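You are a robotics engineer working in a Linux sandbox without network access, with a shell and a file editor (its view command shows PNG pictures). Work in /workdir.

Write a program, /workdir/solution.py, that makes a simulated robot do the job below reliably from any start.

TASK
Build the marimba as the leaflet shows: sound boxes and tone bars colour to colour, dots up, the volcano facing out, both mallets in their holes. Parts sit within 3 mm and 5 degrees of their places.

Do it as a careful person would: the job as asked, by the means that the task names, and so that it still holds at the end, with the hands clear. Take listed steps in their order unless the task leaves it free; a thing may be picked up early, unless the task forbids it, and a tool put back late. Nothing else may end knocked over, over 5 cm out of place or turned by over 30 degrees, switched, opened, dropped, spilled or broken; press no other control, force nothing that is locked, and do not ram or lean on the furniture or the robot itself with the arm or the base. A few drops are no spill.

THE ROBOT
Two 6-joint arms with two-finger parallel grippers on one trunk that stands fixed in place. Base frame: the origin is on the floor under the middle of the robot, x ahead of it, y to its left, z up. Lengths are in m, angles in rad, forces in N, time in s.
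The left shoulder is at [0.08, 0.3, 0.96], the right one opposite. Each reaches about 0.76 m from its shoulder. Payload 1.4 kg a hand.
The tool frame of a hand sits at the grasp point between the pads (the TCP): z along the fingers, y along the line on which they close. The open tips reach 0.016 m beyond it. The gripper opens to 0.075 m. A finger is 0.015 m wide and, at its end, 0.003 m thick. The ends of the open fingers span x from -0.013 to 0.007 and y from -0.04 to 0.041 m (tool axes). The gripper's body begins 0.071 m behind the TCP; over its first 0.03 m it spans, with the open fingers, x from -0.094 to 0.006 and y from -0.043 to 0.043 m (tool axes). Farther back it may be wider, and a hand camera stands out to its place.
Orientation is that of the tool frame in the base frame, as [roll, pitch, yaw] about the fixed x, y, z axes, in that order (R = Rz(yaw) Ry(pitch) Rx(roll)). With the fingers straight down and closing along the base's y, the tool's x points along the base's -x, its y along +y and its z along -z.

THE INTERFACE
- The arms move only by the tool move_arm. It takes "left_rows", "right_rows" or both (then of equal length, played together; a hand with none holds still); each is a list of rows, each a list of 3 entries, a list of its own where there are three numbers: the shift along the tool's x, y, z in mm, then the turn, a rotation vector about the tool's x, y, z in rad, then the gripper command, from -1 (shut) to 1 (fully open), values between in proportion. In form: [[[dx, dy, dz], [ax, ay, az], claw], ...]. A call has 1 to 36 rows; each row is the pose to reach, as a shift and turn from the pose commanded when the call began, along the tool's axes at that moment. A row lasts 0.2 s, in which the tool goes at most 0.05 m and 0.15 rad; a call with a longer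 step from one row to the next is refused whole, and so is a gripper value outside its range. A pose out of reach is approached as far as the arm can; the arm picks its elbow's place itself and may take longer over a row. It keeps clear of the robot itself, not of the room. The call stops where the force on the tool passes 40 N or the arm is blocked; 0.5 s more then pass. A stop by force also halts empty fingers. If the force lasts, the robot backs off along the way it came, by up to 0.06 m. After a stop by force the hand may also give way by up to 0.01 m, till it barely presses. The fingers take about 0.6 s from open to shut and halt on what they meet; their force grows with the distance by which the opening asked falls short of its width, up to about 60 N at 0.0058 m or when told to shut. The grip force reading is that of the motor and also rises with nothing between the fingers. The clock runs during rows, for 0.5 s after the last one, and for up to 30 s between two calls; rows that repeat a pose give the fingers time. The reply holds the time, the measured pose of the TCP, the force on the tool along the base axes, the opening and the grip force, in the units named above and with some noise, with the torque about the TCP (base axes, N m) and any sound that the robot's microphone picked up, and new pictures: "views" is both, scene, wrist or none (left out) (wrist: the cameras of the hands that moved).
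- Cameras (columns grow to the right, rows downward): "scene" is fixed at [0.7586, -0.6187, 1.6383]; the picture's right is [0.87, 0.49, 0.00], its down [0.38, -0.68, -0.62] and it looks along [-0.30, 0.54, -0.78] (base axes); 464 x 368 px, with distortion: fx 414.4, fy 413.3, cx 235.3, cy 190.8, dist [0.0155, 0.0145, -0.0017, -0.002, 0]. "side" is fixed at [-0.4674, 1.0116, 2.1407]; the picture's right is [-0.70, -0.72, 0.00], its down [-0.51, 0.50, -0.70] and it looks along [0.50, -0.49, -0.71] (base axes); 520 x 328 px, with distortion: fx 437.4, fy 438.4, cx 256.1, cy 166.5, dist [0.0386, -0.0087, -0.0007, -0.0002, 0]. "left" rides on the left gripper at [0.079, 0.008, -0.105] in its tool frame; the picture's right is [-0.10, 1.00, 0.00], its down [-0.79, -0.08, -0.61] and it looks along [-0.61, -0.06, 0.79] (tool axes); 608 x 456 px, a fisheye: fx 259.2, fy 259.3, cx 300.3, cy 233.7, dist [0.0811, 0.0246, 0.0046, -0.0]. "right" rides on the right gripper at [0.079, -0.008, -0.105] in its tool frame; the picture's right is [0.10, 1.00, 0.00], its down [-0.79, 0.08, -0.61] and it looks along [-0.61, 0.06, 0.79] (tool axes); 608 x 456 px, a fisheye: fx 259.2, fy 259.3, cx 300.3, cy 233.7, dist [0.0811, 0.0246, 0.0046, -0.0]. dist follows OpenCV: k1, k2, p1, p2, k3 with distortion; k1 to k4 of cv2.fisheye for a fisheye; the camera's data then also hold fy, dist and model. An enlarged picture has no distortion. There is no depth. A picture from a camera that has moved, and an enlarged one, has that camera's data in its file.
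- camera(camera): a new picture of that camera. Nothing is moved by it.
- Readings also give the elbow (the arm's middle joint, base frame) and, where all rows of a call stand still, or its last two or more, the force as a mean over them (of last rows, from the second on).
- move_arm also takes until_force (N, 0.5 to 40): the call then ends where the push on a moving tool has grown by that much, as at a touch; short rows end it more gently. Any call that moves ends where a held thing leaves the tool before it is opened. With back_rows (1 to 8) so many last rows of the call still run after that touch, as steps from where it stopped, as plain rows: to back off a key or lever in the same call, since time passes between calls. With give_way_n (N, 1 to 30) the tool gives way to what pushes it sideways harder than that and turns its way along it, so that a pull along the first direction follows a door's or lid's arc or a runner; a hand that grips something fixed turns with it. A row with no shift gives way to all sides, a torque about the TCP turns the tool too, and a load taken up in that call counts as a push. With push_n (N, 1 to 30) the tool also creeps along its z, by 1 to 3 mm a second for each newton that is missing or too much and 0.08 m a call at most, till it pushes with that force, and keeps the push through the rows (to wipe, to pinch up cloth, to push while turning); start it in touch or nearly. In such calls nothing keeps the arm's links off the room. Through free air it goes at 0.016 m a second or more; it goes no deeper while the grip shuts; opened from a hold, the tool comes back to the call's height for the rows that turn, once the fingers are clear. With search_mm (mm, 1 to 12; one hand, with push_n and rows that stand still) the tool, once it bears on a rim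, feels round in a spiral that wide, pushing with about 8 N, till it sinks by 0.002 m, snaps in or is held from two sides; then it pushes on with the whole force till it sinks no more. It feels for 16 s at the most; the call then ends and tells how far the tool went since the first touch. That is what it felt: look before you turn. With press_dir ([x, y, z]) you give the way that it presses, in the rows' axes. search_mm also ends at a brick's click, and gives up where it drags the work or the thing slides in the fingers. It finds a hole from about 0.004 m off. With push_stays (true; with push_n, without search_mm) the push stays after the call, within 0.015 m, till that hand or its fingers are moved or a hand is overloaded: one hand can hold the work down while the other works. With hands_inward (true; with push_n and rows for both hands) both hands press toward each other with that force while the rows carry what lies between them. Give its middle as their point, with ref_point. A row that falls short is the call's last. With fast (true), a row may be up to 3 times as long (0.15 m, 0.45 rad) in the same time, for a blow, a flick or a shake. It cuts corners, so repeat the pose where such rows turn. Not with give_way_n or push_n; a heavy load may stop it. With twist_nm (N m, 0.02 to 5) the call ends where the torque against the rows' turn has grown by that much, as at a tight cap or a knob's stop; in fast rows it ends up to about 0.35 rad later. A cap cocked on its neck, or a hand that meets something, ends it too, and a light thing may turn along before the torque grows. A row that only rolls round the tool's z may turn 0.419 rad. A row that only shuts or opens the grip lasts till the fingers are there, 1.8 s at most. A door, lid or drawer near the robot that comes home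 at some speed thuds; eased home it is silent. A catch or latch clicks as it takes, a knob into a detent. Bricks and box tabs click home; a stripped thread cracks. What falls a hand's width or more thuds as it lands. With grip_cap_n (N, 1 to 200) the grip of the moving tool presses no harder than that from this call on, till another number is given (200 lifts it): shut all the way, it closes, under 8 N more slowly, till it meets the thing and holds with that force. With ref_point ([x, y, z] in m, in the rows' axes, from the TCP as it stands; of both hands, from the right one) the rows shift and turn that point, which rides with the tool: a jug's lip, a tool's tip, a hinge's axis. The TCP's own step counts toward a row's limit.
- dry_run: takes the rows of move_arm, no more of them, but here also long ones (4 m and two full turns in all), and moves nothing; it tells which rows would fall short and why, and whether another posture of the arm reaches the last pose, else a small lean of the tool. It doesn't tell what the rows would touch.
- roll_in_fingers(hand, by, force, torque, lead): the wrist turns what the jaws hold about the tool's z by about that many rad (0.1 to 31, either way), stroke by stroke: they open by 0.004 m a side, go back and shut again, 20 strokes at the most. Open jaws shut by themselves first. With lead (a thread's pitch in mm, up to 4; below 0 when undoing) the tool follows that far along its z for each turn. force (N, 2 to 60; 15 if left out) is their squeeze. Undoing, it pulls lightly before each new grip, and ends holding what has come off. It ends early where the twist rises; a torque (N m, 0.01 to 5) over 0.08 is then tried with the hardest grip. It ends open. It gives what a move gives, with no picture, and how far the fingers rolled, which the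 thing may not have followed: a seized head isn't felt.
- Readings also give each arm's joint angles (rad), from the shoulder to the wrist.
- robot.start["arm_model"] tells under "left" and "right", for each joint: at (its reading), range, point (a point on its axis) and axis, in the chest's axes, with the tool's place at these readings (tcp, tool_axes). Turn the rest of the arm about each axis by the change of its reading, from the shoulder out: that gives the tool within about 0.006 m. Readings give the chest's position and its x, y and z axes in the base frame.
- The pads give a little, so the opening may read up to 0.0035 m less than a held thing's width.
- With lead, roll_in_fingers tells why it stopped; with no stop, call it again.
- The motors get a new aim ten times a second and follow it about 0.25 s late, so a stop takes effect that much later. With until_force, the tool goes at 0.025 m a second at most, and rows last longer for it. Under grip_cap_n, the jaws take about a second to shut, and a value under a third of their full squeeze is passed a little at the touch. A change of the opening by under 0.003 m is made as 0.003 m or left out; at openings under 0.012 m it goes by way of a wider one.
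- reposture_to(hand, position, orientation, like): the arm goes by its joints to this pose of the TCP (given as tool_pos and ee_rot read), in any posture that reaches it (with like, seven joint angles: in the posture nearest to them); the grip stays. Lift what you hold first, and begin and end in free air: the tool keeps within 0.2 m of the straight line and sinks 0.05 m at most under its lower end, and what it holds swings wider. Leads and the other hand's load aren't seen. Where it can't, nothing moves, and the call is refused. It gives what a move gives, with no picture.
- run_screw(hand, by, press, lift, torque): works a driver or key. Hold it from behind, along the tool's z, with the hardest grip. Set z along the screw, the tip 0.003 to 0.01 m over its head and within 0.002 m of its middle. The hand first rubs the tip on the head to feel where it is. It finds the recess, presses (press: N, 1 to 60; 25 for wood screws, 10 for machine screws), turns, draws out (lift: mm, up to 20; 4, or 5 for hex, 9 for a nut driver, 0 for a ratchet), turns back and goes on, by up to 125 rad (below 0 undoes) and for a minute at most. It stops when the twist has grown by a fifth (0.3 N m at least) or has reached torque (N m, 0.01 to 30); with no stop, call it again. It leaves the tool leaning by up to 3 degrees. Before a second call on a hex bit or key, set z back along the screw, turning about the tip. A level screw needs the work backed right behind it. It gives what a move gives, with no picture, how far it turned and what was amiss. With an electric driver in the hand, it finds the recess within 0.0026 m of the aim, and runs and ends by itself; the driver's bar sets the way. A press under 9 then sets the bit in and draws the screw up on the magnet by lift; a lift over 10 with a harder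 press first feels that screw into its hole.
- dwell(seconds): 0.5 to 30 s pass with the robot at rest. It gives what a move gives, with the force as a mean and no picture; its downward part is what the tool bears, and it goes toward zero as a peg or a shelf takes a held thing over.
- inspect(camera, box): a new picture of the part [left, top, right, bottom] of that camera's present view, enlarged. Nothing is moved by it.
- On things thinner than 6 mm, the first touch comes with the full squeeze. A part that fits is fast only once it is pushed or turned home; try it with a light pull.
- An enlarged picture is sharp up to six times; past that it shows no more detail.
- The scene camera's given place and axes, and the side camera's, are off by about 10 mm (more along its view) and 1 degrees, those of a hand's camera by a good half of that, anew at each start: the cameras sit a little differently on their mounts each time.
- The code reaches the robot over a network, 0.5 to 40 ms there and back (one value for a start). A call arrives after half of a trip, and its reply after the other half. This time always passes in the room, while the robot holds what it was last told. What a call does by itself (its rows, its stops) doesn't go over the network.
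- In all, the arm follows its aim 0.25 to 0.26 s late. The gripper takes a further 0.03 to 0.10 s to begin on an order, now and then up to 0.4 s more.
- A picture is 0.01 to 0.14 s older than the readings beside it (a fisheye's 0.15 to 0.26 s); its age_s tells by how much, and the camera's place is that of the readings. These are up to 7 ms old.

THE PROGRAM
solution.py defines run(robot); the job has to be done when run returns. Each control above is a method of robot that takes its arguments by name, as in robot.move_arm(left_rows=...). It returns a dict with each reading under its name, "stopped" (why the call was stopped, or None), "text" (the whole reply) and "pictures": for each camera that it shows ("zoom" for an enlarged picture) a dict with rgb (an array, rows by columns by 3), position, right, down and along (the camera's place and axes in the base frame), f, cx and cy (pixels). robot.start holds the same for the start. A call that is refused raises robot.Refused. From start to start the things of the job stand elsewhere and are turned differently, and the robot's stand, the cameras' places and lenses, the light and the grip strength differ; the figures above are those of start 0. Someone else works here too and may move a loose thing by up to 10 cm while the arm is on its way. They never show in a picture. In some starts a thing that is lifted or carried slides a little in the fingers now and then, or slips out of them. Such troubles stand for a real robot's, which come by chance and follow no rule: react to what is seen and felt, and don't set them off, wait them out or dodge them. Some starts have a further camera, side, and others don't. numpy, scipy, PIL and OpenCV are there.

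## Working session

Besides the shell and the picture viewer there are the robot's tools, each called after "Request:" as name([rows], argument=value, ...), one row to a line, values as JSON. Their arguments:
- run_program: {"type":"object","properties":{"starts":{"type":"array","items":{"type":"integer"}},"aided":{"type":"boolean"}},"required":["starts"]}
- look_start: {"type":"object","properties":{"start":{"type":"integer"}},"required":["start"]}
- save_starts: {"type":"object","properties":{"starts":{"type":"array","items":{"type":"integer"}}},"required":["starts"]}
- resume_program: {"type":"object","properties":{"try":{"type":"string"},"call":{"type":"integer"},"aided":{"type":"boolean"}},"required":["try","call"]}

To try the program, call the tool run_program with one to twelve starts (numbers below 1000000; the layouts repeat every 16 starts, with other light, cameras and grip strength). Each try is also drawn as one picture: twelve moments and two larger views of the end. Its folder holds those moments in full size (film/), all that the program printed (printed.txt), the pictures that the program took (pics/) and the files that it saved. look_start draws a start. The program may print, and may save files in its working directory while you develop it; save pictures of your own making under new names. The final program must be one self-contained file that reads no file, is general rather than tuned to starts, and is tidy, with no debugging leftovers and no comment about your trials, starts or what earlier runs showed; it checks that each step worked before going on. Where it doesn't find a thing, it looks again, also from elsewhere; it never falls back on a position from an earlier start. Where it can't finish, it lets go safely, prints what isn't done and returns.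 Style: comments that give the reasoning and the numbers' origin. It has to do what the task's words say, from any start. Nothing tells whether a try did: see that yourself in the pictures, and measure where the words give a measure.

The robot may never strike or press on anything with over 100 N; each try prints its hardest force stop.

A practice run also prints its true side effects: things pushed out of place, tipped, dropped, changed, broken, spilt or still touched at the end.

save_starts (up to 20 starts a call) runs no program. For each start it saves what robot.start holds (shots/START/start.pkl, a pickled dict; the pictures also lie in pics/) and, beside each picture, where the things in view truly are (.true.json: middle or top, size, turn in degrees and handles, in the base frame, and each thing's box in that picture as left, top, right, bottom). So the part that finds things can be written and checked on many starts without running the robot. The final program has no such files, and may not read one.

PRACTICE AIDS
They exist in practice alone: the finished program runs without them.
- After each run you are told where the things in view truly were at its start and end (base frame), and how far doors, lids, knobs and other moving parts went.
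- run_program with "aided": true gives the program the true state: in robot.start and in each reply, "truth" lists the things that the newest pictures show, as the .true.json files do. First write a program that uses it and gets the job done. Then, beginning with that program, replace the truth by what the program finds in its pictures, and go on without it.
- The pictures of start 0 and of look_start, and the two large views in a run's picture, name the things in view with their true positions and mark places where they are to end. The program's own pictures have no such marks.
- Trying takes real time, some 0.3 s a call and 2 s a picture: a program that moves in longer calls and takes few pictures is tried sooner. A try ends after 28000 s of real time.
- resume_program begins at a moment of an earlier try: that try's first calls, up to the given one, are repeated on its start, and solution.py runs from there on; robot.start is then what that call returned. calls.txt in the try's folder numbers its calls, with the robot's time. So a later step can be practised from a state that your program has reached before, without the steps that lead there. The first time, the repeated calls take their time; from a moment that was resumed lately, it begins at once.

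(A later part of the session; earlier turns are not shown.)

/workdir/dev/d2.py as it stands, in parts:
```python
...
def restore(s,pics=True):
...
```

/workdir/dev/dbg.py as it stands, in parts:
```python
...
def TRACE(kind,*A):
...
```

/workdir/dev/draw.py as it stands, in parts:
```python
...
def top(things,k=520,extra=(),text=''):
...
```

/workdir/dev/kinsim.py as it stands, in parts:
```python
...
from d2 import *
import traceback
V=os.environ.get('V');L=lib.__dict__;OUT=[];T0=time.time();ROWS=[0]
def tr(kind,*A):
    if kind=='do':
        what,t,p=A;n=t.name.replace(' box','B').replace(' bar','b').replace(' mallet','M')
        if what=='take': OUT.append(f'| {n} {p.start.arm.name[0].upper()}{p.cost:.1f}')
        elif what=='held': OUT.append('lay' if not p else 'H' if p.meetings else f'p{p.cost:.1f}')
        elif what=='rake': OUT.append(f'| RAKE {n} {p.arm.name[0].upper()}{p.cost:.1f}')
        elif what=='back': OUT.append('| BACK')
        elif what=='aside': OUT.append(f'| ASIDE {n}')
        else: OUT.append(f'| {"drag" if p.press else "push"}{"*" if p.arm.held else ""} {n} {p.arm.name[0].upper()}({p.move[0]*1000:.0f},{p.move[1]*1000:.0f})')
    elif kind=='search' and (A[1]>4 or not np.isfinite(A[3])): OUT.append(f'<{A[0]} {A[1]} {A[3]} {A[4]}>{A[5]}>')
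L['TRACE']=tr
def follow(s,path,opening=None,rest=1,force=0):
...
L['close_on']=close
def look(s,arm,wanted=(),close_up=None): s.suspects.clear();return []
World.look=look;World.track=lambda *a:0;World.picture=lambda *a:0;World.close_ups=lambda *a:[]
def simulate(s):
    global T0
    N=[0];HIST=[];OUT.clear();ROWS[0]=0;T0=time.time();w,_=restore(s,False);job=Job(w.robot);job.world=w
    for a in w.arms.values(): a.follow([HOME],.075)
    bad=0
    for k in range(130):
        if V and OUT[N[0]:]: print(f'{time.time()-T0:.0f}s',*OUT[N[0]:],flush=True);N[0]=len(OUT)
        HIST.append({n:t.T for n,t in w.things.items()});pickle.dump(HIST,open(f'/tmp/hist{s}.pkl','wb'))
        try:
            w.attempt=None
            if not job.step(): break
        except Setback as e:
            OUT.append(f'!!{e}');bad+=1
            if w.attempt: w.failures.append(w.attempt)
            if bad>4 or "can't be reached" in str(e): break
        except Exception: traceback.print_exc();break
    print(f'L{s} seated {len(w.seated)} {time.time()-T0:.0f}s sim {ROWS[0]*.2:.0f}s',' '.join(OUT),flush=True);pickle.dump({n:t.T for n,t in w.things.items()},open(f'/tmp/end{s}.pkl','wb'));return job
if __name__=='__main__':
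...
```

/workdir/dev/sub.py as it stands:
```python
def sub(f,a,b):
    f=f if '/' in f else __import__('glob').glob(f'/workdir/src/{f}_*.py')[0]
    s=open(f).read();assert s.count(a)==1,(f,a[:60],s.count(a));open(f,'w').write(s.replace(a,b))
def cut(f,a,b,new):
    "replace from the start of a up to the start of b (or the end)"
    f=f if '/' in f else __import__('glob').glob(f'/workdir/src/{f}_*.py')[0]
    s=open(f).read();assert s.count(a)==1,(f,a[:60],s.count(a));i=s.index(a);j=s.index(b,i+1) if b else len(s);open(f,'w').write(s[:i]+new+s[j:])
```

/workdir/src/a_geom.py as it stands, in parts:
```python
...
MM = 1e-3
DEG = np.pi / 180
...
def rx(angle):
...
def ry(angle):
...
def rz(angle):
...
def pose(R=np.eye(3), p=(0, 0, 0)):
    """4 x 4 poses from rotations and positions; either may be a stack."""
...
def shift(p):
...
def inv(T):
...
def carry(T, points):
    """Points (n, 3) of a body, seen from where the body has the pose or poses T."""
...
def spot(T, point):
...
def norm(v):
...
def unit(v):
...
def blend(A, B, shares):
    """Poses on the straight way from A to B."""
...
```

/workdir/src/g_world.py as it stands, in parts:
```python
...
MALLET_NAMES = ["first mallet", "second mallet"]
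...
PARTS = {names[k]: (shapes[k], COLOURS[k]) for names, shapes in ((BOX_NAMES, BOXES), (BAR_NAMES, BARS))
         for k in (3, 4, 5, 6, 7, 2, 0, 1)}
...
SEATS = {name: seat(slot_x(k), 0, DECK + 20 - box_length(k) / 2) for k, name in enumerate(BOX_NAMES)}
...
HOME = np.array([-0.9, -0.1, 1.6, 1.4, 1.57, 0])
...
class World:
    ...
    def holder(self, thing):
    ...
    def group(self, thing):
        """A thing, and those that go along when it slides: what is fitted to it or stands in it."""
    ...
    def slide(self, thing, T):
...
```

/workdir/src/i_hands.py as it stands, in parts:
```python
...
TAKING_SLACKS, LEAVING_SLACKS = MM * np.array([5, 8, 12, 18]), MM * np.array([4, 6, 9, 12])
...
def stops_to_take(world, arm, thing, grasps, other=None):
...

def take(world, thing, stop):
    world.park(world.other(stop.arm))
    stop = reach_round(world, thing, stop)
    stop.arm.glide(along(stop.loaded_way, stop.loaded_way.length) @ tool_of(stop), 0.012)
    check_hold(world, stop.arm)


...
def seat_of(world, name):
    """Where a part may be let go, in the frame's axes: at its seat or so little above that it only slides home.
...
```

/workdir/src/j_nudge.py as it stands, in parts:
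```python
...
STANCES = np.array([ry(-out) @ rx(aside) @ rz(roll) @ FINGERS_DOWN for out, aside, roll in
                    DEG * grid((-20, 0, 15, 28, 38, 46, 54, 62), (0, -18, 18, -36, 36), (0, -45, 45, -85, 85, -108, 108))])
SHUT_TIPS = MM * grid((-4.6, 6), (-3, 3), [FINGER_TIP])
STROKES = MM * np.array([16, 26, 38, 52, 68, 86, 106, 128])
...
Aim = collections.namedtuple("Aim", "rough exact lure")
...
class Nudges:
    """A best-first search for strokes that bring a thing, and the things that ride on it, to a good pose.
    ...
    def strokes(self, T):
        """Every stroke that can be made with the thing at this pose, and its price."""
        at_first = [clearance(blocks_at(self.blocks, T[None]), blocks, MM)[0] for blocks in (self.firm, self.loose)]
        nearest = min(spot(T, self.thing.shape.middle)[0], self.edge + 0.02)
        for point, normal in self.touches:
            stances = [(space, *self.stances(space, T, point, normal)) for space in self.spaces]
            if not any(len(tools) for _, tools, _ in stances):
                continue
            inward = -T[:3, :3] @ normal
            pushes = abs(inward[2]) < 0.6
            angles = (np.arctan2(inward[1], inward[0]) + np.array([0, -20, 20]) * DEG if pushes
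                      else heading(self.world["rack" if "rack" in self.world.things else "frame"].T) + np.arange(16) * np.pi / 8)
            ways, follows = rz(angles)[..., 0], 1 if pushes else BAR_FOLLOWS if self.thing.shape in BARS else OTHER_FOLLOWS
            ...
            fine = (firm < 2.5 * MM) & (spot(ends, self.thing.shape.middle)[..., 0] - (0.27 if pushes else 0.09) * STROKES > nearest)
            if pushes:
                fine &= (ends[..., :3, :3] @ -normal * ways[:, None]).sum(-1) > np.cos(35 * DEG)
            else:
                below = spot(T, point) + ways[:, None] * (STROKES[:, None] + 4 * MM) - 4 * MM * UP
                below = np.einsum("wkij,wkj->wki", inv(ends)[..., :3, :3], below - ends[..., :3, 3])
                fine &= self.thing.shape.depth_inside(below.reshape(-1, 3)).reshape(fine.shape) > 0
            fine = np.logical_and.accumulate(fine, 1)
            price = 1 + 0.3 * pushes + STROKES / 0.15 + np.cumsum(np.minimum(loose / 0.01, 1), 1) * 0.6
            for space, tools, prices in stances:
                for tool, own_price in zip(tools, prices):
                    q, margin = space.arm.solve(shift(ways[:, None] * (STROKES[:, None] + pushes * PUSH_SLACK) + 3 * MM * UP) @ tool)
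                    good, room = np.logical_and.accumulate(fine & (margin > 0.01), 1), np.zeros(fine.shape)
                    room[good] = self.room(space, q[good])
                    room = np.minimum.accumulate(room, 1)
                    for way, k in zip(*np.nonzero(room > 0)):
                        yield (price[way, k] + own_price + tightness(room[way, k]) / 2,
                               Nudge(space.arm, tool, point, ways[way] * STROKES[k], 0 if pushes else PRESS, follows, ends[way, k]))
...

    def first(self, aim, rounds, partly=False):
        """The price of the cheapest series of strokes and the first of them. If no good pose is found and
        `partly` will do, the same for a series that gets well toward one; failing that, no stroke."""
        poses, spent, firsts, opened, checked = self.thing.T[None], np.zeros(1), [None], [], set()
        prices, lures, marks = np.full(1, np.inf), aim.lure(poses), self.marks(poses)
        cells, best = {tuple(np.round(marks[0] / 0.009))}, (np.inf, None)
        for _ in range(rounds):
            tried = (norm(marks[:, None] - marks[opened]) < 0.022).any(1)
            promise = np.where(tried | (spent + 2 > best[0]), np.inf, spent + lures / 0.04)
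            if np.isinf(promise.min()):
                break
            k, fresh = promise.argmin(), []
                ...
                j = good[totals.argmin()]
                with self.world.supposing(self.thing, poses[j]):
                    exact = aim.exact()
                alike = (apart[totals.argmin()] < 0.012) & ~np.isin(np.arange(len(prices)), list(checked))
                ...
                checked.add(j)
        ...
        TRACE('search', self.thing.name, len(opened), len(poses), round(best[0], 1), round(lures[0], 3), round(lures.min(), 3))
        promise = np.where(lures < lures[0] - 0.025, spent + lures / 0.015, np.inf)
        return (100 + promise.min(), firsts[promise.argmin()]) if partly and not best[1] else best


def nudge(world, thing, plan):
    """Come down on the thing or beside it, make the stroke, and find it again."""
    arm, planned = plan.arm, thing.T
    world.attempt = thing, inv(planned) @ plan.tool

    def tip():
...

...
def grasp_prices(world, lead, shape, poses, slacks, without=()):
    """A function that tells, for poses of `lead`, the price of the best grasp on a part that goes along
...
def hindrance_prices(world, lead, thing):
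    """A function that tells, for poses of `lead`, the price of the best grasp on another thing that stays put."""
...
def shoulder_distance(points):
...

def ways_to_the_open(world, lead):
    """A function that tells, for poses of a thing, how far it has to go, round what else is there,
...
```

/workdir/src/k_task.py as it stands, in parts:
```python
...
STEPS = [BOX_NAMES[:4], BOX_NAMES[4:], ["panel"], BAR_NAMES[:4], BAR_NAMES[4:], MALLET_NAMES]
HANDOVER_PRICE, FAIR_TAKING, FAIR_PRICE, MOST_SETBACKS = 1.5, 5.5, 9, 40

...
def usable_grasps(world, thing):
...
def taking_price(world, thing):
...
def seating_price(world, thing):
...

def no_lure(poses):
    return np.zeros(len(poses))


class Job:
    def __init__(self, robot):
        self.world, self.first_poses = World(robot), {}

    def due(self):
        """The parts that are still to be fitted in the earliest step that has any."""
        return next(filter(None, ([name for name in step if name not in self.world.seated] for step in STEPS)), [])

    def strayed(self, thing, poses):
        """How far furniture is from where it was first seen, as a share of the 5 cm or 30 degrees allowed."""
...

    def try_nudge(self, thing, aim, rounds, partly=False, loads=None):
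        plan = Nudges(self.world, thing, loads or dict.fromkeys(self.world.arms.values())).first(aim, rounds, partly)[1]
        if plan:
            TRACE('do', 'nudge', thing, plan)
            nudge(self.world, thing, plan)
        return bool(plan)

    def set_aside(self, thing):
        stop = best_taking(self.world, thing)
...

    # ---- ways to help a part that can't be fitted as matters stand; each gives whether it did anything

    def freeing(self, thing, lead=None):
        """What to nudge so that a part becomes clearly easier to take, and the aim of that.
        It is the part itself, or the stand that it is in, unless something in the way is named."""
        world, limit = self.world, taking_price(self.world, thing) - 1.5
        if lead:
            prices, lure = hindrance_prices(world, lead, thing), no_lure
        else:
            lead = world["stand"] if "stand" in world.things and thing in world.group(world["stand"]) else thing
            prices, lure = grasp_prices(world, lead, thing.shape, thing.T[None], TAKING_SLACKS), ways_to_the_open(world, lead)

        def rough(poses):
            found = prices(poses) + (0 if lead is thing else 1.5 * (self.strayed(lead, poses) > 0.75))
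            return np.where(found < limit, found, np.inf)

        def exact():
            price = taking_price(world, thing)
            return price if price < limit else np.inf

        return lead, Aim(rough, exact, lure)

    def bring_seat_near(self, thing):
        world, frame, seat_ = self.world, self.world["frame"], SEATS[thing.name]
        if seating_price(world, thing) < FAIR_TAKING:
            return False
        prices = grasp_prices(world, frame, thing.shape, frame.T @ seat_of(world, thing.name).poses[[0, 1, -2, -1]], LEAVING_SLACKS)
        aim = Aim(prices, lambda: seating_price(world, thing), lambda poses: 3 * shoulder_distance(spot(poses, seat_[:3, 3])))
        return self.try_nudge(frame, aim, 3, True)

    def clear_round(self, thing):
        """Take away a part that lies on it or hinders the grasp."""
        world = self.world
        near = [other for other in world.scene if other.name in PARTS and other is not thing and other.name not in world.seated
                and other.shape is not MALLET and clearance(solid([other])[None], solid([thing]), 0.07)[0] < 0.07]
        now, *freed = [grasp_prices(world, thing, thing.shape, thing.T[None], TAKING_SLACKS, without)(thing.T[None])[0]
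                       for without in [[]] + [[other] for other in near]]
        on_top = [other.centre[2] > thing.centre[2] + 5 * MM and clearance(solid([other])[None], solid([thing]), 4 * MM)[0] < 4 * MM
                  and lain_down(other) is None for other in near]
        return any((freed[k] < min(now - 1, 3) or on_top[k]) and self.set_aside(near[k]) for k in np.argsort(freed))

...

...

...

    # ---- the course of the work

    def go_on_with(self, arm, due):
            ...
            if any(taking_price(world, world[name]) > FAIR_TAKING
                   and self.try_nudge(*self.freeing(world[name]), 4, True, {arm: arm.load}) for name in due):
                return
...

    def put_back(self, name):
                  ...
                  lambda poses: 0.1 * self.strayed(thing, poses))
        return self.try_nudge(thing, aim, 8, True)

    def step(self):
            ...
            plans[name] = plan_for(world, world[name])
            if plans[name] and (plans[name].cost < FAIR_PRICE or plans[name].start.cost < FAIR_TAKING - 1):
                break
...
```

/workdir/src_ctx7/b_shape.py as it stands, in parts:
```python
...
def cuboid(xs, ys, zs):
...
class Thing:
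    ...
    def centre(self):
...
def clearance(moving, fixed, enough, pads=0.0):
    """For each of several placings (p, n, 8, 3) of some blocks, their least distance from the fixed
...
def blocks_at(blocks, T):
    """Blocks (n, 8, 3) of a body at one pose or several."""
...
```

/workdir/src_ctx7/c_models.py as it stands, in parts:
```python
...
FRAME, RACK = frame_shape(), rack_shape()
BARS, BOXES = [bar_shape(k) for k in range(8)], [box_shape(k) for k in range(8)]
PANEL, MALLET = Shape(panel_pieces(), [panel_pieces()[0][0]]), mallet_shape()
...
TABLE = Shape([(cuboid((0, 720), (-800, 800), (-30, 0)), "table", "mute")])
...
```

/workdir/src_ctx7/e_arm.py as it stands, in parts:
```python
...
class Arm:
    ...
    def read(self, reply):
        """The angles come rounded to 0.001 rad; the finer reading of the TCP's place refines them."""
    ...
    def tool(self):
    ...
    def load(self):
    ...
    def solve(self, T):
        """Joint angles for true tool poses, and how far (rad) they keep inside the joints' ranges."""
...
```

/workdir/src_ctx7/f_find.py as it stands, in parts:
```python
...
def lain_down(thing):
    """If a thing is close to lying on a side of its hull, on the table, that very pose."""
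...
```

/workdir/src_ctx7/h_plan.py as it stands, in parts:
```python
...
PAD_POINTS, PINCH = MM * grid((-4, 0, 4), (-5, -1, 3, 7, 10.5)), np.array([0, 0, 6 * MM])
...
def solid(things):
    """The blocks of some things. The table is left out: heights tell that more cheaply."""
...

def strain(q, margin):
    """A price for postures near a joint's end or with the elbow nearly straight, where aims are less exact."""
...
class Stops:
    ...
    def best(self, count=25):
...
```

```bash
cd /workdir/dev; export OMP_NUM_THREADS=1; cat > draw5.py <<'E'
"draw5.py S i j k ...: states of the kinsim history (no indices: those round non-trivial moves)"
from draw import *
s=int(sys.argv[1]);H=pickle.load(open(f'/tmp/hist{s}.pkl','rb'));w=restore(s,False)[0]
def slid(a,b): return [n for n in a if np.abs(a[n]-b[n]).max()>1e-4 and abs(a[n][2,3]-b[n][2,3])<1e-4 and a[n][2,3]<.8]
idx=list(map(int,sys.argv[2:])) or [i for i in range(1,len(H)) if slid(H[i-1],H[i])][:12]
ims=[]
for i in idx:
    for n,t in H[i].items(): w[n].T=t
    k=420;im=top(w.scene,k,text=f'{s}:{i}');P=lambda p:np.c_[(.63-p[:,1])*k,(.92-p[:,0])*k].round().astype(np.int32)
    for n in slid(H[i-1],H[i]): cv2.polylines(im,[cv2.convexHull(P(carry(H[i-1][n],w[n].shape.hull)))],True,(255,0,255),1)
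    ims.append(im)
while len(ims)%3: ims.append(ims[0]*0)
cv2.imwrite('/workdir/v/a0.png',np.vstack([np.hstack(ims[i:i+3]) for i in range(0,len(ims),3)]))
E
(timeout 1500 python kinsim.py 0 2 9 12 > /tmp/k1.txt 2>&1 &) ; (timeout 1500 python kinsim.py 13 15 1 14 > /tmp/k2.txt 2>&1 &); python draw5.py 5
```

```text
(no output)
```

View /workdir/v/a0.png

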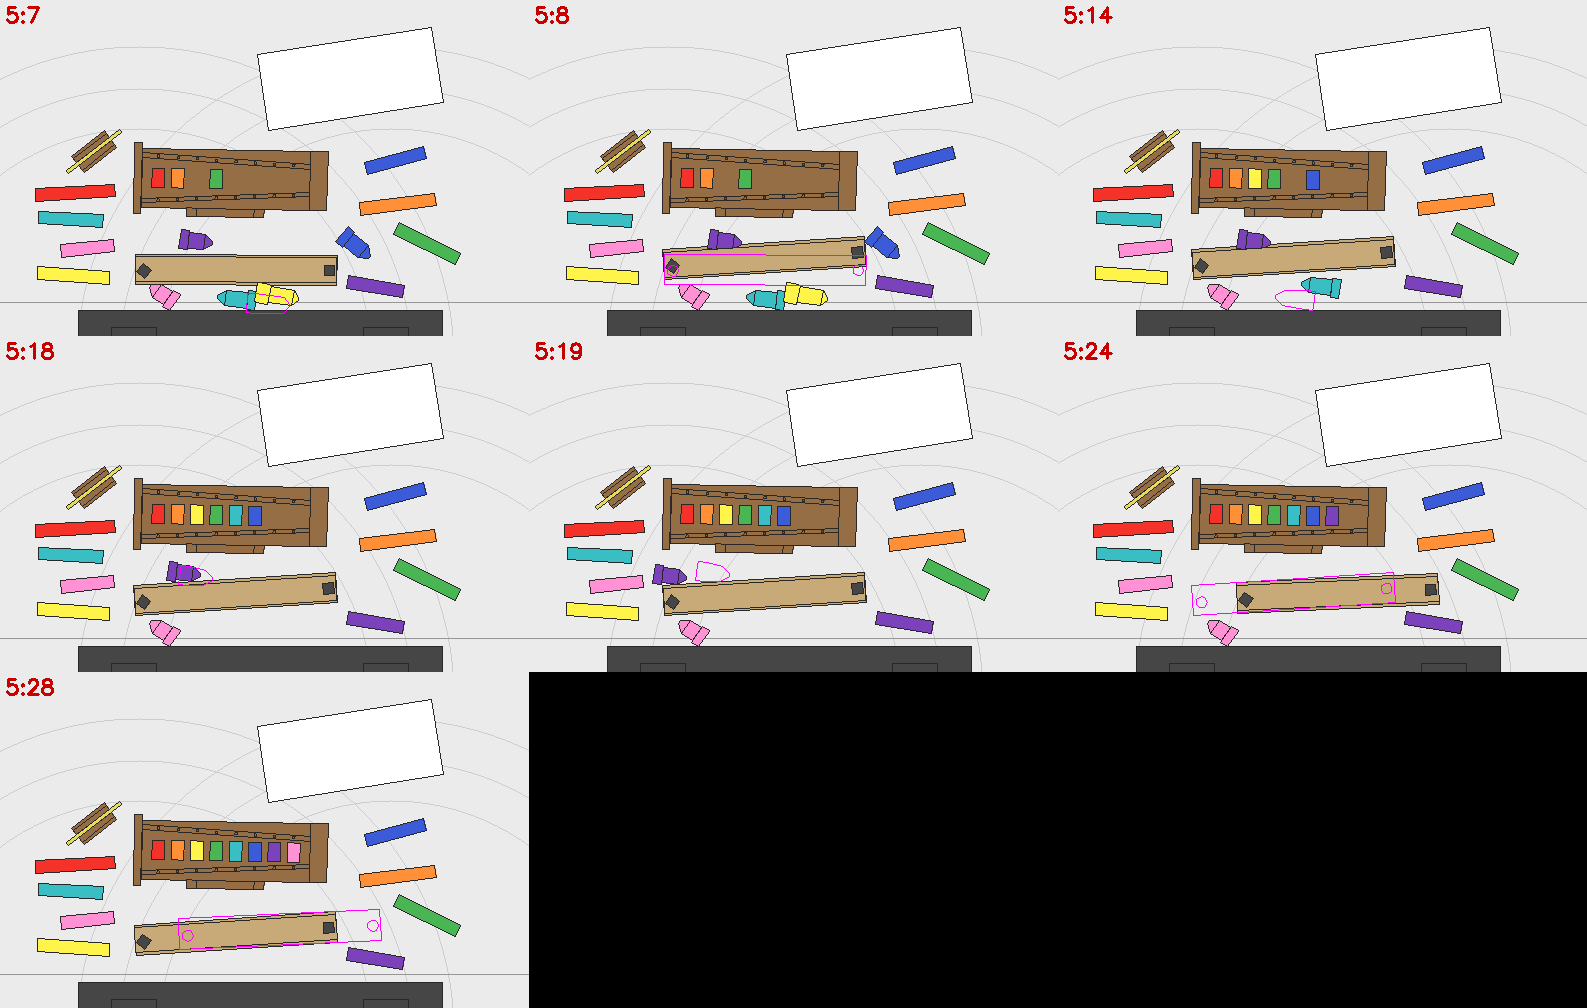

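```bash
sleep 420; cat /tmp/k1.txt /tmp/k2.txt | sed 's/| \(red\|orange\|yellow\|green\|teal\|blue\|purple\|pink\)b [LR][0-3]\.. \(H \)\?p0\.. //g' | cut -c1-1800
```

```text
L0 seated 19 211s sim 875s | yellowB R3.7 H p0.4 | redB R8.5 H p1.9 | greenB L2.3 p0.4 | drag orangeB L(1,86) | orangeB L8.2 H H p0.6 | blueB R2.4 H p0.4 | pinkB R0.5 p0.4 <teal box 1 inf 0.628>0.628> | push purpleB R(-5,26) | purpleB L2.5 H p0.6 <teal box 1 inf 0.628>0.628> <teal box 1 inf 0.628>0.628> <teal box 3 inf 0.628>0.52> <teal box 3 inf 0.628>0.52> <teal box 3 inf 0.628>0.52> <teal box 3 inf 0.628>0.541> <teal box 3 inf 0.628>0.538> <teal box 3 inf 0.628>0.52> <teal box 1 inf 0.628>0.628> <teal box 1 inf 0.628>0.628> <teal box 1 inf 0.628>0.628> | RAKE firstM L0.7 <teal box 4 inf 0.628>0.52> | push* tealB L(-10,85) <teal box 4 inf 0.542>0.52> | BACK <teal box 1 inf 0.542>0.542> <teal box 1 inf 0.542>0.542> <teal box 3 inf 0.542>0.52> <teal box 3 inf 0.542>0.52> <teal box 3 inf 0.542>0.52> <teal box 3 inf 0.542>0.52> <teal box 3 inf 0.542>0.52> <teal box 3 inf 0.542>0.52> <teal box 1 inf 0.542>0.542> <teal box 1 inf 0.542>0.542> <teal box 1 inf 0.542>0.542> | push frame L(-38,-99) | tealB L2.7 H p0.6 <stand 4 inf 0.185>0.132> <stand 25 inf 0.185>0.109> | push stand L(-35,-100) <stand 4 inf 0.135>0.111> <stand 25 14.3 0.135>0.091> | push stand L(-12,-85) | panel L3.9 p0.6 <stand 8 14.2 0.376>0.007> | drag stand L(-32,80) <stand 8 10.1 0.271>0.014> | push stand L(43,29) <stand 8 7.6 0.223>0.014> | drag stand L(1,128) | push redb L(-67,14) | pinkb L3.4 H p1.1 | firstM R0.9 p0.2 | secondM R0.8 p0.2
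L2 seated 19 175s sim 806s | yellowB R5.0 H H p0.9 | greenB L4.8 H p1.2 | push frame L(-29,-81) | redB R7.1 H H p2.7 <orange box 4 inf 1.143>0.926> | push rack R(-1,86) | orangeB R8.4 H H p0.9 | tealB R0.6 p0.4 | blueB R0.5 p0.3 | purpleB R0.5 p0.3 | pinkB R0.4 p0.3 | push rack L(1,-86) | panel L1.8 p0.1 | orangeb R4.9 H H p0.7 | firstM L0.4 p0.2 | secondM R0.5 p0.2
L13 seated 7 100s sim 406s | redB L0.7 p0.4 | orangeB R3.2 H p0.6 | yellowB L1.4 p0.9 | greenB L3.1 H p0.9 | tealB R2.6 H p0.9 | drag blueB L(-1,106) | drag blueB R(25,63) | blueB L7.9 H H p0.9 <purple box 1 inf 0.674>0.674> | drag pinkB R(1,-68) <purple box 1 inf 0.674>0.674> | drag pinkB R(2,-128) | pinkB R4.8 H p1.6 <purple box 1 inf 0.674>0.674> <purple box 1 inf 0.674>0.674> <purple box 1 inf 0.674>0.674> <purple box 1 inf 0.674>0.674> <purple box 1 inf 0.674>0.674> <purple box 1 inf 0.674>0.674> <purple box 1 inf 0.674>0.674> <purple box 1 inf 0.674>0.674> <frame 3 inf 0.0>0.0> !!the purple box can't be reached
L15 seated 19 106s sim 842s | redB L0.5 p0.2 | orangeB L1.4 p0.6 | yellowB R2.3 H p0.3 <green box 1 inf 1.504>1.504> | push rack R(38,-0) | greenB R5.0 H p0.3 | blueB R7.1 H H p0.3 | purpleB L7.3 H H p0.4 | pinkB R0.5 p0.3 <teal box 1 inf 1.933>1.915> | push rack L(-86,-4) | tealB L3.2 H p0.4 | panel L5.6 H H p0.2 <pink bar 1 inf 0.305>0.143> <rack 3 inf 0.0>0.0> <pink bar 1 inf 0.305>0.143> | drag pinkb L(23,-13) | pinkb L6.6 H p0.7 | firstM R0.4 p0.2 | secondM R0.9 p0.2
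L1 seated 7 63s sim 398s | redB R6.9 H H p0.8 | orangeB L0.5 p0.2 | yellowB R2.6 H p0.3 | drag greenB L(16,35) | drag greenB L(3,106) | greenB L4.8 H p1.0 | tealB L2.4 H p0.3 | purpleB R0.3 p0.2 | drag blueB R(36,-38) <blue box 3 inf 0.291>0.282> | push pinkB R(29,-81) | pinkB L3.2 H p0.3 <blue box 3 inf 0.291>0.282> <blue box 3 inf 0.291>0.282> <blue box 3 inf 0.291>0.282> <blue box 3 inf 0.291>0.282> <blue box 3 inf 0.291>0.282> <blue box 3 inf 0.291>0.282> <blue box 3 inf 0.291>0.282> <blue box 3 inf 0.291>0.282> <blue box 3 inf 0.291>0.282> <blue box 3 inf 0.291>0.282> !!the blue box can't be reached
```

```bash
cd /workdir/dev; export OMP_NUM_THREADS=1; cat > r6.py <<'E'
from kinsim import *
s=int(sys.argv[1]);name=sys.argv[2];w,_=restore(s,False);job=Job(w.robot);job.world=w
for a in w.arms.values(): a.follow([HOME],.075)
t=w[name];print(t.centre,shoulder_distance(t.centre))
lead,aim=job.freeing(t)
for arm in w.arms.values():
  for ang in (-40,-30,-20,-10,0,10,20,30,40,60):
    # hold: pinch on the head, stick turned by ang about the tool's y (positive: foot toward the camera side)
    hold=shift(PINCH)@pose(ry(ang*DEG)@rx(np.pi))@shift((0,0,-.186))
    N=Nudges(w,t,{arm:(MALLET,hold)});st=list(N.strokes(t.T))
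    if st:
        l=aim.lure(np.array([n.end for _,n in st]));k=l.argmin();n=st[k][1]
        print(arm.name,ang,len(st),f'lure {aim.lure(t.T[None])[0]:.3f} -> {l[k]:.3f} price {st[k][0]:.1f}',n.move*1000,'tilt',np.degrees(np.arccos(-n.tool[2,2])).round(),arm.solve(n.tool)[0],flush=True)
    else: print(arm.name,ang,0)
E
python r6.py 13 'purple box'; python r6.py 0 'teal box';  tail -n +3 /tmp/k1.txt | cut -c1-1500; tail -n +4 /tmp/k2.txt | cut -c1-1500
```

```text
[0.78 0.09 0.75] 0.7474200579405597
left -40 0
left -30 1 lure 0.674 -> 0.675 price 3.0 [14.98  5.61  0.  ] tilt 41.0 [ 0.39  1.02  0.85  0.65  1.94 -1.8 ]
left -20 0
left -10 0
left 0 0
left 10 0
left 20 8 lure 0.674 -> 0.622 price 3.0 [-0.47 52.    0.  ] tilt 54.0 [0.34 1.02 0.84 0.36 1.57 0.01]
left 30 26 lure 0.674 -> 0.623 price 2.9 [-18.23  48.7    0.  ] tilt 54.0 [0.18 1.13 0.7  0.39 1.44 0.7 ]
left 40 19 lure 0.674 -> 0.661 price 2.1 [-15.08   5.34   0.  ] tilt 63.0 [ 0.31  1.07  0.9   0.1   1.25 -0.78]
left 60 14 lure 0.674 -> 0.588 price 2.5 [-0.78 86.    0.  ] tilt 63.0 [ 0.43  1.17  0.68  0.21  1.34 -0.73]
right -40 0
right -30 0
right -20 0
right -10 0
right 0 0
right 10 0
right 20 2 lure 0.674 -> 0.658 price 2.7 [-0.15 16.    0.  ] tilt 54.0 [0.3  1.05 0.86 0.3  1.46 0.71]
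right 30 5 lure 0.674 -> 0.636 price 2.1 [-13.32  35.59   0.  ] tilt 56.0 [0.46 1.09 0.71 0.41 1.89 0.8 ]
right 40 0
right 60 0
[0.7  0.21 0.75] 0.6465451613619307
left -40 204 lure 0.628 -> 0.559 price 2.9 [20.13 83.61  0.  ] tilt 41.0 [ 0.24  0.82  1.21  0.47  1.94 -1.81]
left -30 214 lure 0.628 -> 0.542 price 2.1 [-9.68 85.45  0.  ] tilt 33.0 [0.06 0.97 0.77 0.93 1.21 1.8 ]
left -20 214 lure 0.628 -> 0.542 price 2.1 [-9.68 85.45  0.  ] tilt 33.0 [-0.    0.94  0.84  0.92  1.19  1.74]
left -10 183 lure 0.628 -> 0.559 price 2.0 [20.13 83.61  0.  ] tilt 28.0 [0.15 0.88 0.9  0.87 1.57 1.89]
left 0 156 lure 0.628 -> 0.559 price 2.0 [20.13 83.61  0.  ] tilt 28.0 [0.09 0.83 1.   0.82 1.54 1.83]
left 10 177 lure 0.628 -> 0.559 price 2.2 [20.13 83.61  0.  ] tilt 38.0 [0.17 0.89 0.85 0.74 1.58 0.02]
left 20 256 lure 0.628 -> 0.542 price 2.6 [-9.68 85.45  0.  ] tilt 41.0 [ 0.1   0.8   1.02  0.67  1.23 -0.82]
left 30 299 lure 0.628 -> 0.542 price 2.1 [-9.68 85.45  0.  ] tilt 46.0 [0.16 0.82 0.99 0.52 1.58 0.01]
left 40 306 lure 0.628 -> 0.542 price 2.1 [-9.68 85.45  0.  ] tilt 46.0 [-0.04  0.87  1.02  0.46  1.44  0.66]
left 60 263 lure 0.628 -> 0.542 price 2.2 [-9.68 85.45  0.  ] tilt 54.0 [-0.08  0.96  0.98  0.26  1.39  0.65]
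right -40 0
right -30 0
right -20 0
right -10 0
right 0 0
right 10 0
right 20 0
right 30 0
right 40 6 lure 0.628 -> 0.602 price 2.7 [-2.93 25.83  0.  ] tilt 63.0 [0.62 1.09 0.85 0.12 1.84 0.77]
right 60 0
L14 seated 19 167s sim 800s | redB L0.7 p0.4 | yellowB R6.9 H H p0.4 | ASIDE blueB | greenB L4.9 H p1.0 | drag orangeB R(1,106) | orangeB L4.9 H p0.9 | blueB L1.0 p0.8 <teal box 4 inf 1.348>0.445> <purple box 4 inf 0.343>0.292> | drag pinkB L(-2,-128) <teal box 4 inf 1.348>0.445> <purple box 4 inf 0.343>0.292> | drag pinkB R(-2,-128) <teal box 4 inf 1.348>0.445> <purple box 4 inf 0.343>0.292> | drag pinkB R(-1,-68) | pinkB R3.1 p2.4 <teal box 4 inf 1.348>0.445> <purple box 4 inf 0.343>0.292> | push rack L(38,-0) | tealB R2.6 H p0.3 | drag purpleB L(6,106) | purpleB L2.5 p2.4 | panel L0.3 p0.2 | redb L0.7 p0.1 | orangeb R3.3 H p0.7 | yellowb L0.9 p0.3 | greenb R1.2 p0.3 | tealb L1.0 p0.3 | blueb R1.4 p0.3 | purpleb R1.2 p0.3 | push pinkb L(-25,6) | pinkb L2.5 p1.3 | firstM R0.7 p0.2 | secondM R0.8 p0.2
```

```bash
cd /workdir/dev; export OMP_NUM_THREADS=1; tail -n +3 /tmp/k1.txt | cut -c1-2500; pkill -f kinsim; python draw5.py 1; cp ../v/a0.png ../v/a1.png; python draw5.py 9;  cp ../v/a0.png ../v/a2.png; python draw5.py 0
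```

```text
(no output)
```

View /workdir/v/a1.png

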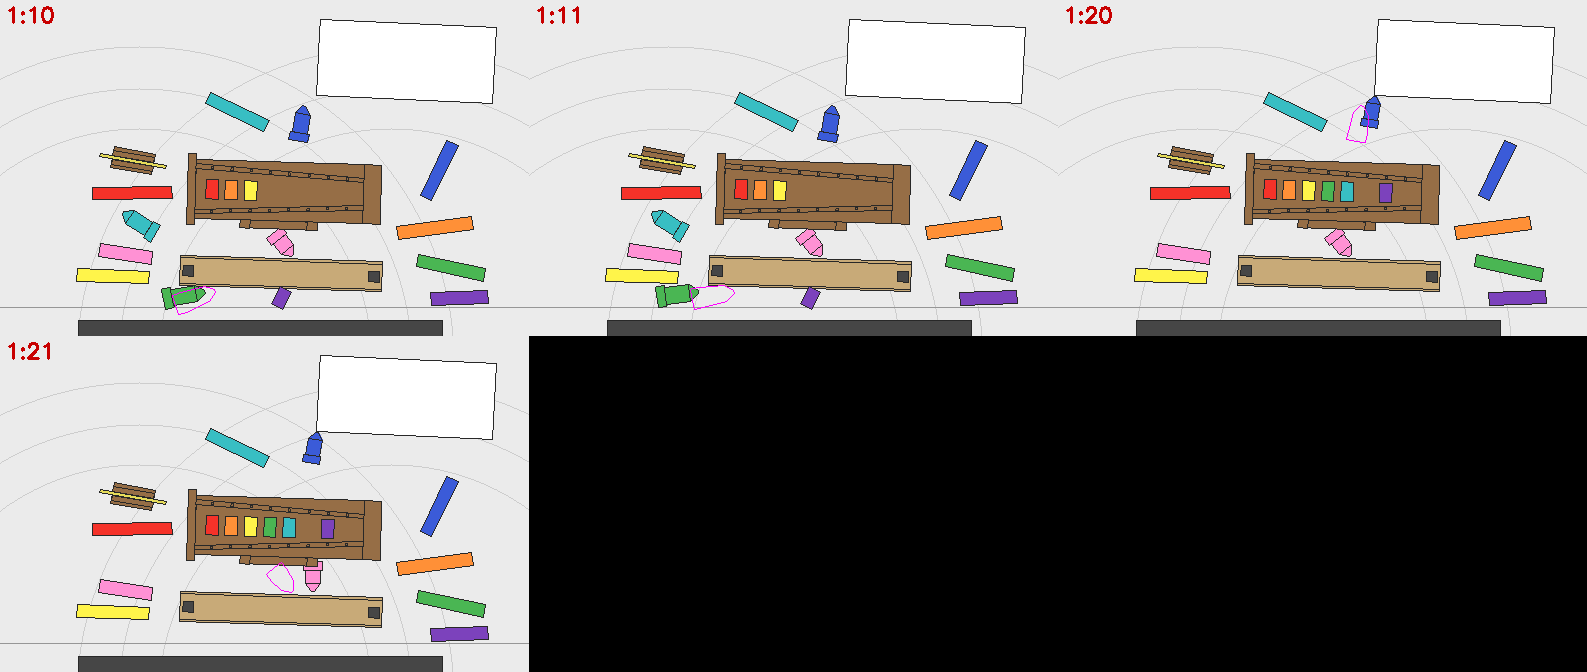

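View /workdir/v/a2.png

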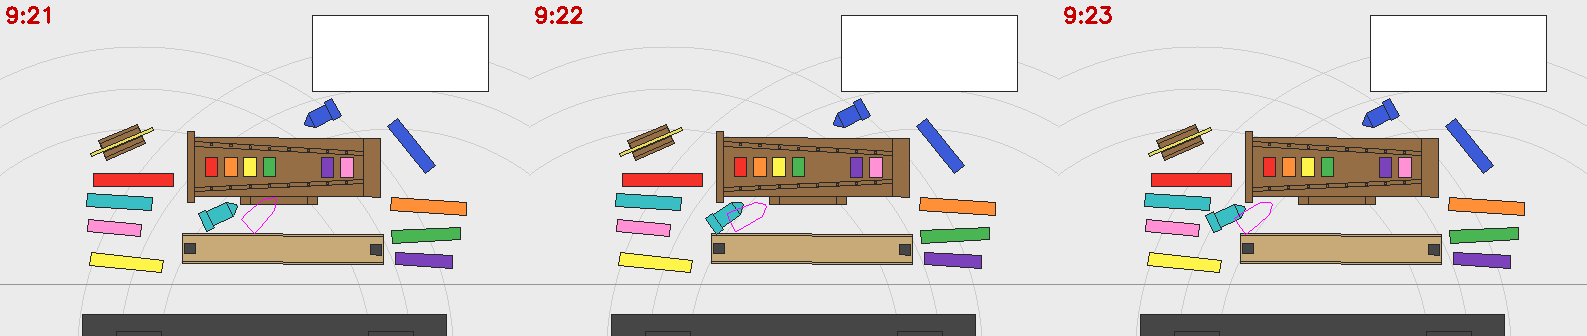

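```bash
cd /workdir; PYTHONPATH=dev python - <<'E'
from sub import *
sub('j','(-20, 0, 15, 28, 38, 46, 54, 62)','(-20, 0, 15, 28, 38, 46, 53, 60, 67)')
sub('j','''            price = 1 + 0.3 * pushes + STROKES / 0.15 + np.cumsum(np.minimum(loose / 0.01, 1), 1) * 0.6
''','''            # Moving a thing outward is dear where it could end beyond all reach.
            outward = np.maximum(shoulder_distance(spot(ends, self.thing.shape.middle)) - farthest, 0)
            price = 1 + 0.3 * pushes + STROKES / 0.15 + np.cumsum(np.minimum(loose / 0.01, 1), 1) * 0.6 + outward / 0.005
''')
sub('j','''        nearest = min(spot(T, self.thing.shape.middle)[0], self.edge + 0.02)
''','''        centre = spot(T, self.thing.shape.middle)
        nearest, farthest = min(centre[0], self.edge + 0.02), max(shoulder_distance(centre), 0.6 if self.thing.name in PARTS else 1)
''')
cut('j','    def first(self, aim','        poses, spent','''    def first(self, aim, rounds):
        """The price of the cheapest series of strokes, and the first of them. If no good pose is found,
        a series that gets well toward one will do, at a guessed price; failing that there is no stroke."""
''')
cut('j',"        promise = np.where(lures <","def nudge(",'''        guesses = np.where(lures < lures[0] - 0.025, 14 + spent + 0.2 * lures[0] / 0.015 + 0.8 * lures / 0.015 * 0 + 12 * lures / max(lures[0], 1e-9), np.inf)
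        return best if best[1] else (guesses.min(), firsts[guesses.argmin()])


'''.replace("14 + spent + 0.2 * lures[0] / 0.015 + 0.8 * lures / 0.015 * 0 + 12 * lures / max(lures[0], 1e-9)","20 + spent / 3 + 14 * lures / (lures[0] + 1e-9)"))
cut('k','    def try_nudge','    def set_aside','''    def nudging(self, thing, aim, rounds, loads=None):
        """The price of nudging a thing, and a function that makes the first stroke."""
        price, plan = Nudges(self.world, thing, loads or dict.fromkeys(self.world.arms.values())).first(aim, rounds)
        return price, lambda: nudge(self.world, thing, plan)

''')
cut('k','    # ---- ways to help','    # ---- the course','''    # ---- ways to help a part that can't be fitted as matters stand

    def freeing(self, thing, lead=None):
        """What to nudge so that a part becomes clearly easier to take, and the aim of that.
        It is the part itself, or the stand that it is in, unless something in the way is named."""
        world, limit = self.world, taking_price(self.world, thing) - 1.5
        if lead:
            prices, lure = hindrance_prices(world, lead, thing), out_of_line(lead, thing) if lead.shape is FRAME else no_lure
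        else:
            lead = world["stand"] if "stand" in world.things and thing in world.group(world["stand"]) else thing
            prices, lure = grasp_prices(world, lead, thing.shape, thing.T[None], TAKING_SLACKS), ways_to_the_open(world, lead)

        def rough(poses):
            found = prices(poses)
            return np.where(found < limit, found, np.inf)

        def exact():
            price = taking_price(world, thing)
            return price if price < limit else np.inf

        def toll(poses):
            """Furniture that is moved far has to be moved back."""
            return 0 if lead is thing else np.clip(2 * self.strayed(lead, poses) - 1.4, 0, None) ** 0.5 * 2

        return lead, Aim(lambda poses: rough(poses) + toll(poses), lambda: exact() + toll(lead.T), lure)

    def bring_seat_near(self, thing):
        world, frame, place = self.world, self.world["frame"], SEATS[thing.name][:3, 3]
        limit = seating_price(world, thing) - 1.5
        if limit < 2:
            return False
        prices = grasp_prices(world, frame, thing.shape, frame.T @ seat_of(world, thing.name).poses[[0, 1, -2, -1]], LEAVING_SLACKS)
        return do_best([self.nudging(frame, Aim(prices, lambda: seating_price(world, thing),
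                                                lambda poses: shoulder_distance(spot(poses, place))), 3)])

    def clear_round(self, thing):
        """Take away a part that lies on it or hinders the grasp."""
        world = self.world
        near = [other for other in world.scene if other.name in PARTS and other is not thing and other.name not in world.seated
                and other.shape is not MALLET and distance(other, thing, 0.07) < 0.07]
        now, *freed = [grasp_prices(world, thing, thing.shape, thing.T[None], TAKING_SLACKS, without)(thing.T[None])[0]
                       for without in [[]] + [[other] for other in near]]
        on_top = [other.centre[2] > thing.centre[2] + 5 * MM and distance(other, thing, 4 * MM) < 4 * MM and lain_down(other) is None
                  for other in near]
        return any((freed[k] < min(now - 1, 3) or on_top[k]) and self.set_aside(near[k]) for k in np.argsort(freed))

    def pushing_away(self, name, thing, surcharge):
        """The option of sliding the rack or the frame away from a part."""
        lead = self.world.things.get(name)
        if not lead or thing in self.world.group(lead) or distance(thing, lead, 0.2) > (0.19 if name == "frame" else 0.06):
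            return []
        price, action = self.nudging(*self.freeing(thing, lead), 3)
        return [(price + surcharge, action)]

    def raking(self, lead, aim):
        """The options of fetching a mallet as a rake. It is held by its head and bent toward the camera by
        about 40 degrees: so its stick can go steeply down behind the frame while the hand lies far over."""
        world, options = self.world, []
        mallets = [world[name] for name in MALLET_NAMES if name in world.things and name not in [*self.due(), *world.seated]]
        for arm, mallet in itertools.product(world.arms.values(), mallets):
            grasps = usable_grasps(world, mallet)
            x, _, z = inv(grasps.T)[:, :3, 3].T
            stop = stops_to_take(world, arm, mallet, grasps[np.hypot(x - 0.12, z - 0.15) < 0.025], HOME).best()
            if stop and shoulder_distance(mallet.centre) > norm(mallet.centre[:2] - (0.06, -0.3 * arm.side)) - MM:
                price = self.nudging(lead, aim, 5, {arm: (MALLET, inv(stop.grasp.T[0]))})[0]
                options.append((price + stop.cost + 3, functools.partial(take, world, mallet, stop)))
        return options

    def make_way(self, things):
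        """Do one thing toward one of some parts, if anything can be done. Plain remedies are taken at once;
        awkward ones are weighed against each other, and each that has been tried in vain gets dearer."""
        if any(self.bring_seat_near(thing) or self.clear_round(thing) for thing in things):
            return True
        aims = {}
        for thing in things:
            aims[thing] = self.freeing(thing)
            if do_best([self.nudging(*aims[thing], 4)], EASY_NUDGE):
                return True
        return any(do_best([self.nudging(*aims[thing], 12)] + self.raking(*aims[thing])
                           + self.pushing_away("rack", thing, 1.5) + self.pushing_away("frame", thing, 8)) for thing in things)

''')
sub('k','''def no_lure(poses):
    return np.zeros(len(poses))
''','''def do_best(options, dearest=np.inf):
    """Carry out the cheapest of some (price, action) if it is cheap enough; gives whether it was."""
    price, action = min(options, key=lambda option: option[0])
    TRACE('options', [round(option[0], 1) for option in options])
    if price < dearest:
        action()
    return price < dearest
''')
sub('k','HANDOVER_PRICE, FAIR_TAKING, FAIR_PRICE, MOST_SETBACKS = 1.5, 5.5, 9, 40','HANDOVER_PRICE, FAIR_TAKING, FAIR_PRICE, EASY_NUDGE, MOST_SETBACKS = 1.5, 4.5, 9, 12, 40')
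sub('k','FAIR_TAKING - 1','FAIR_TAKING')
sub('k','and self.try_nudge(*self.freeing(world[name]), 4, True, {arm: arm.load}) for name in due)','and do_best([self.nudging(*self.freeing(world[name]), 5, {arm: arm.load})]) for name in due)')
sub('k','return self.try_nudge(thing, aim, 8, True)','return do_best([self.nudging(thing, aim, 6)])')
sub('j','''    arm, planned = plan.arm, thing.T
''','''    TRACE('do', 'nudge', thing, plan)
    arm, planned = plan.arm, thing.T
''')
sub('j','''def ways_to_the_open''','''def no_lure(poses):
    return np.zeros(len(poses))


def out_of_line(lead, thing):
    """A function that tells, for poses of `lead`, how far it reaches into the lane from the nearer shoulder to a thing."""
    way = unit((thing.centre - (0.06, np.copysign(0.3, thing.centre[1]), 0)) * [1, 1, 0])
    lane = blocks_at(cuboid((-0.25, 0), (-0.1, 0.1), (0, 0.2))[None], pose(rz(np.arctan2(way[1], way[0])), thing.centre))
    return lambda poses: -clearance(blocks_at(lead.shape.blocks, poses), lane, 0)


def ways_to_the_open''')
sub('h','''def strain(q''','''def distance(thing, other, enough):
    return clearance(solid([thing])[None], solid([other]), enough)[0]


def strain(q''')
sub('i','''def take(world, thing, stop):
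''','''def take(world, thing, stop):
    TRACE('do', 'rake', thing, stop)
''')
E
python - <<'E'
s=open('/workdir/dev/kinsim.py').read()
s=s.replace("elif what=='rake': OUT.append(f'| RAKE {n} {p.arm.name[0].upper()}{p.cost:.1f}')","elif what=='rake':\n            if not OUT[-1].startswith(('| '+n,'| ASIDE')): OUT.append(f'| RAKE {n} {p.arm.name[0].upper()}{p.cost:.1f}')")
s=s.replace("    elif kind=='search' and","    elif kind=='options': OUT.append(str(A[0]).replace('np.float64','').replace('(','').replace(')','').replace(' ',''))\n    elif kind=='search' and V=='2' and")
s=s.replace("def look(s,arm","""RNG=[None];NOISE=float(os.environ.get('NOISE',0))
_nudge=nudge
def noisy(w,t,plan):
    T0=t.T;_nudge(w,t,plan);g=w.group(t);rng=RNG[0];others=[o for o in w.scene if o not in g and not w.holder(o) and o.shape is not TABLE]
    loose=[o for o in others if o.name in PARTS and o.centre[2]<.77];firm=solid([o for o in others if o not in loose]);went=(t.centre-spot(T0,t.shape.middle))
    if NOISE:
        T1=t.T;own=blocks_at(solid(g),inv(T1));c1=clearance(blocks_at(own,T1[None]),firm,MM)[0];L_=norm(plan.move)*plan.follows
        for k in range(30):
            T=blend(T0,T1,rng.uniform(.35,1.2) if plan.press else rng.uniform(.75,1.05));c=spot(T,t.shape.middle)
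            T=pose(rz(rng.normal()*.2*L_/t.shape.radius),c+np.append(rng.normal(0,(.05 if plan.press else .12)*L_,2),0))@shift(-c)@T
            if clearance(blocks_at(own,T[None]),firm,MM)[0]>min(c1,0)-MM: w.slide(t,T);break
    for o in loose:
        d=unit((o.centre-t.centre)*[1,1,0]) if t.name in PARTS else unit(went*[1,1,0]);n=0
        while distance(o,t,MM)<-1.5*MM and n<80 and abs(o.centre[2]-t.centre[2])<(.008 if t.shape in BOXES and o.shape in BOXES else 1): o.T=shift(2*MM*d)@o.T;n+=1
    if t.centre[0]<w['table'].T[0,3]-.005: OUT.append('FELL')
L['nudge']=noisy
def look(s,arm""")
s=s.replace("    N=[0];","    RNG[0]=np.random.default_rng(int(NOISE));N=[0];")
s=s.replace("' '.join(OUT),flush=True)","re.sub(r'\\| \\w+ [LR][0-3]\\.. (H )?p[01]\\.. ?','.',' '.join(OUT)),flush=True)").replace("import traceback","import traceback,re")
s=s.replace("range(130)","range(110)")
open('/workdir/dev/kinsim.py','w').write(s)
E
cd dev; export OMP_NUM_THREADS=1; (timeout 1500 python kinsim.py 9 0 12 > /tmp/k1.txt 2>&1 &) ; (timeout 1500 python kinsim.py 13 1 2 > /tmp/k2.txt 2>&1 &); sleep 400; cat /tmp/k1.txt /tmp/k2.txt
```

```text
L9 seated 19 206s sim 845s ...| greenB R4.4 H p0.5 | purpleB L5.3 H H p1.0 | pinkB L6.5 H H p0.8 [11.7] | drag tealB L(1,128) [6.9] | drag tealB L(0,68) [3.2] | drag tealB L(0,86) .[inf] [inf,inf,inf,17.8] | push frame R(-82,25) | blueB R5.2 H p0.4 ........| pinkb L4.4 H p0.3 ..
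```

```bash
cd /workdir/dev; export OMP_NUM_THREADS=1; python -c "
import pickle
for s in (0,13): print(len(pickle.load(open(f'/tmp/hist{s}.pkl','rb'))))"; cat /tmp/k1.txt /tmp/k2.txt; python draw5.py 13; cp ../v/a0.png ../v/a1.png; python draw5.py 0;  cp ../v/a0.png ../v/a2.png; python draw5.py 9
```

```text
24
68
L9 seated 19 206s sim 845s ...| greenB R4.4 H p0.5 | purpleB L5.3 H H p1.0 | pinkB L6.5 H H p0.8 [11.7] | drag tealB L(1,128) [6.9] | drag tealB L(0,68) [3.2] | drag tealB L(0,86) .[inf] [inf,inf,inf,17.8] | push frame R(-82,25) | blueB R5.2 H p0.4 ........| pinkb L4.4 H p0.3 ..
```

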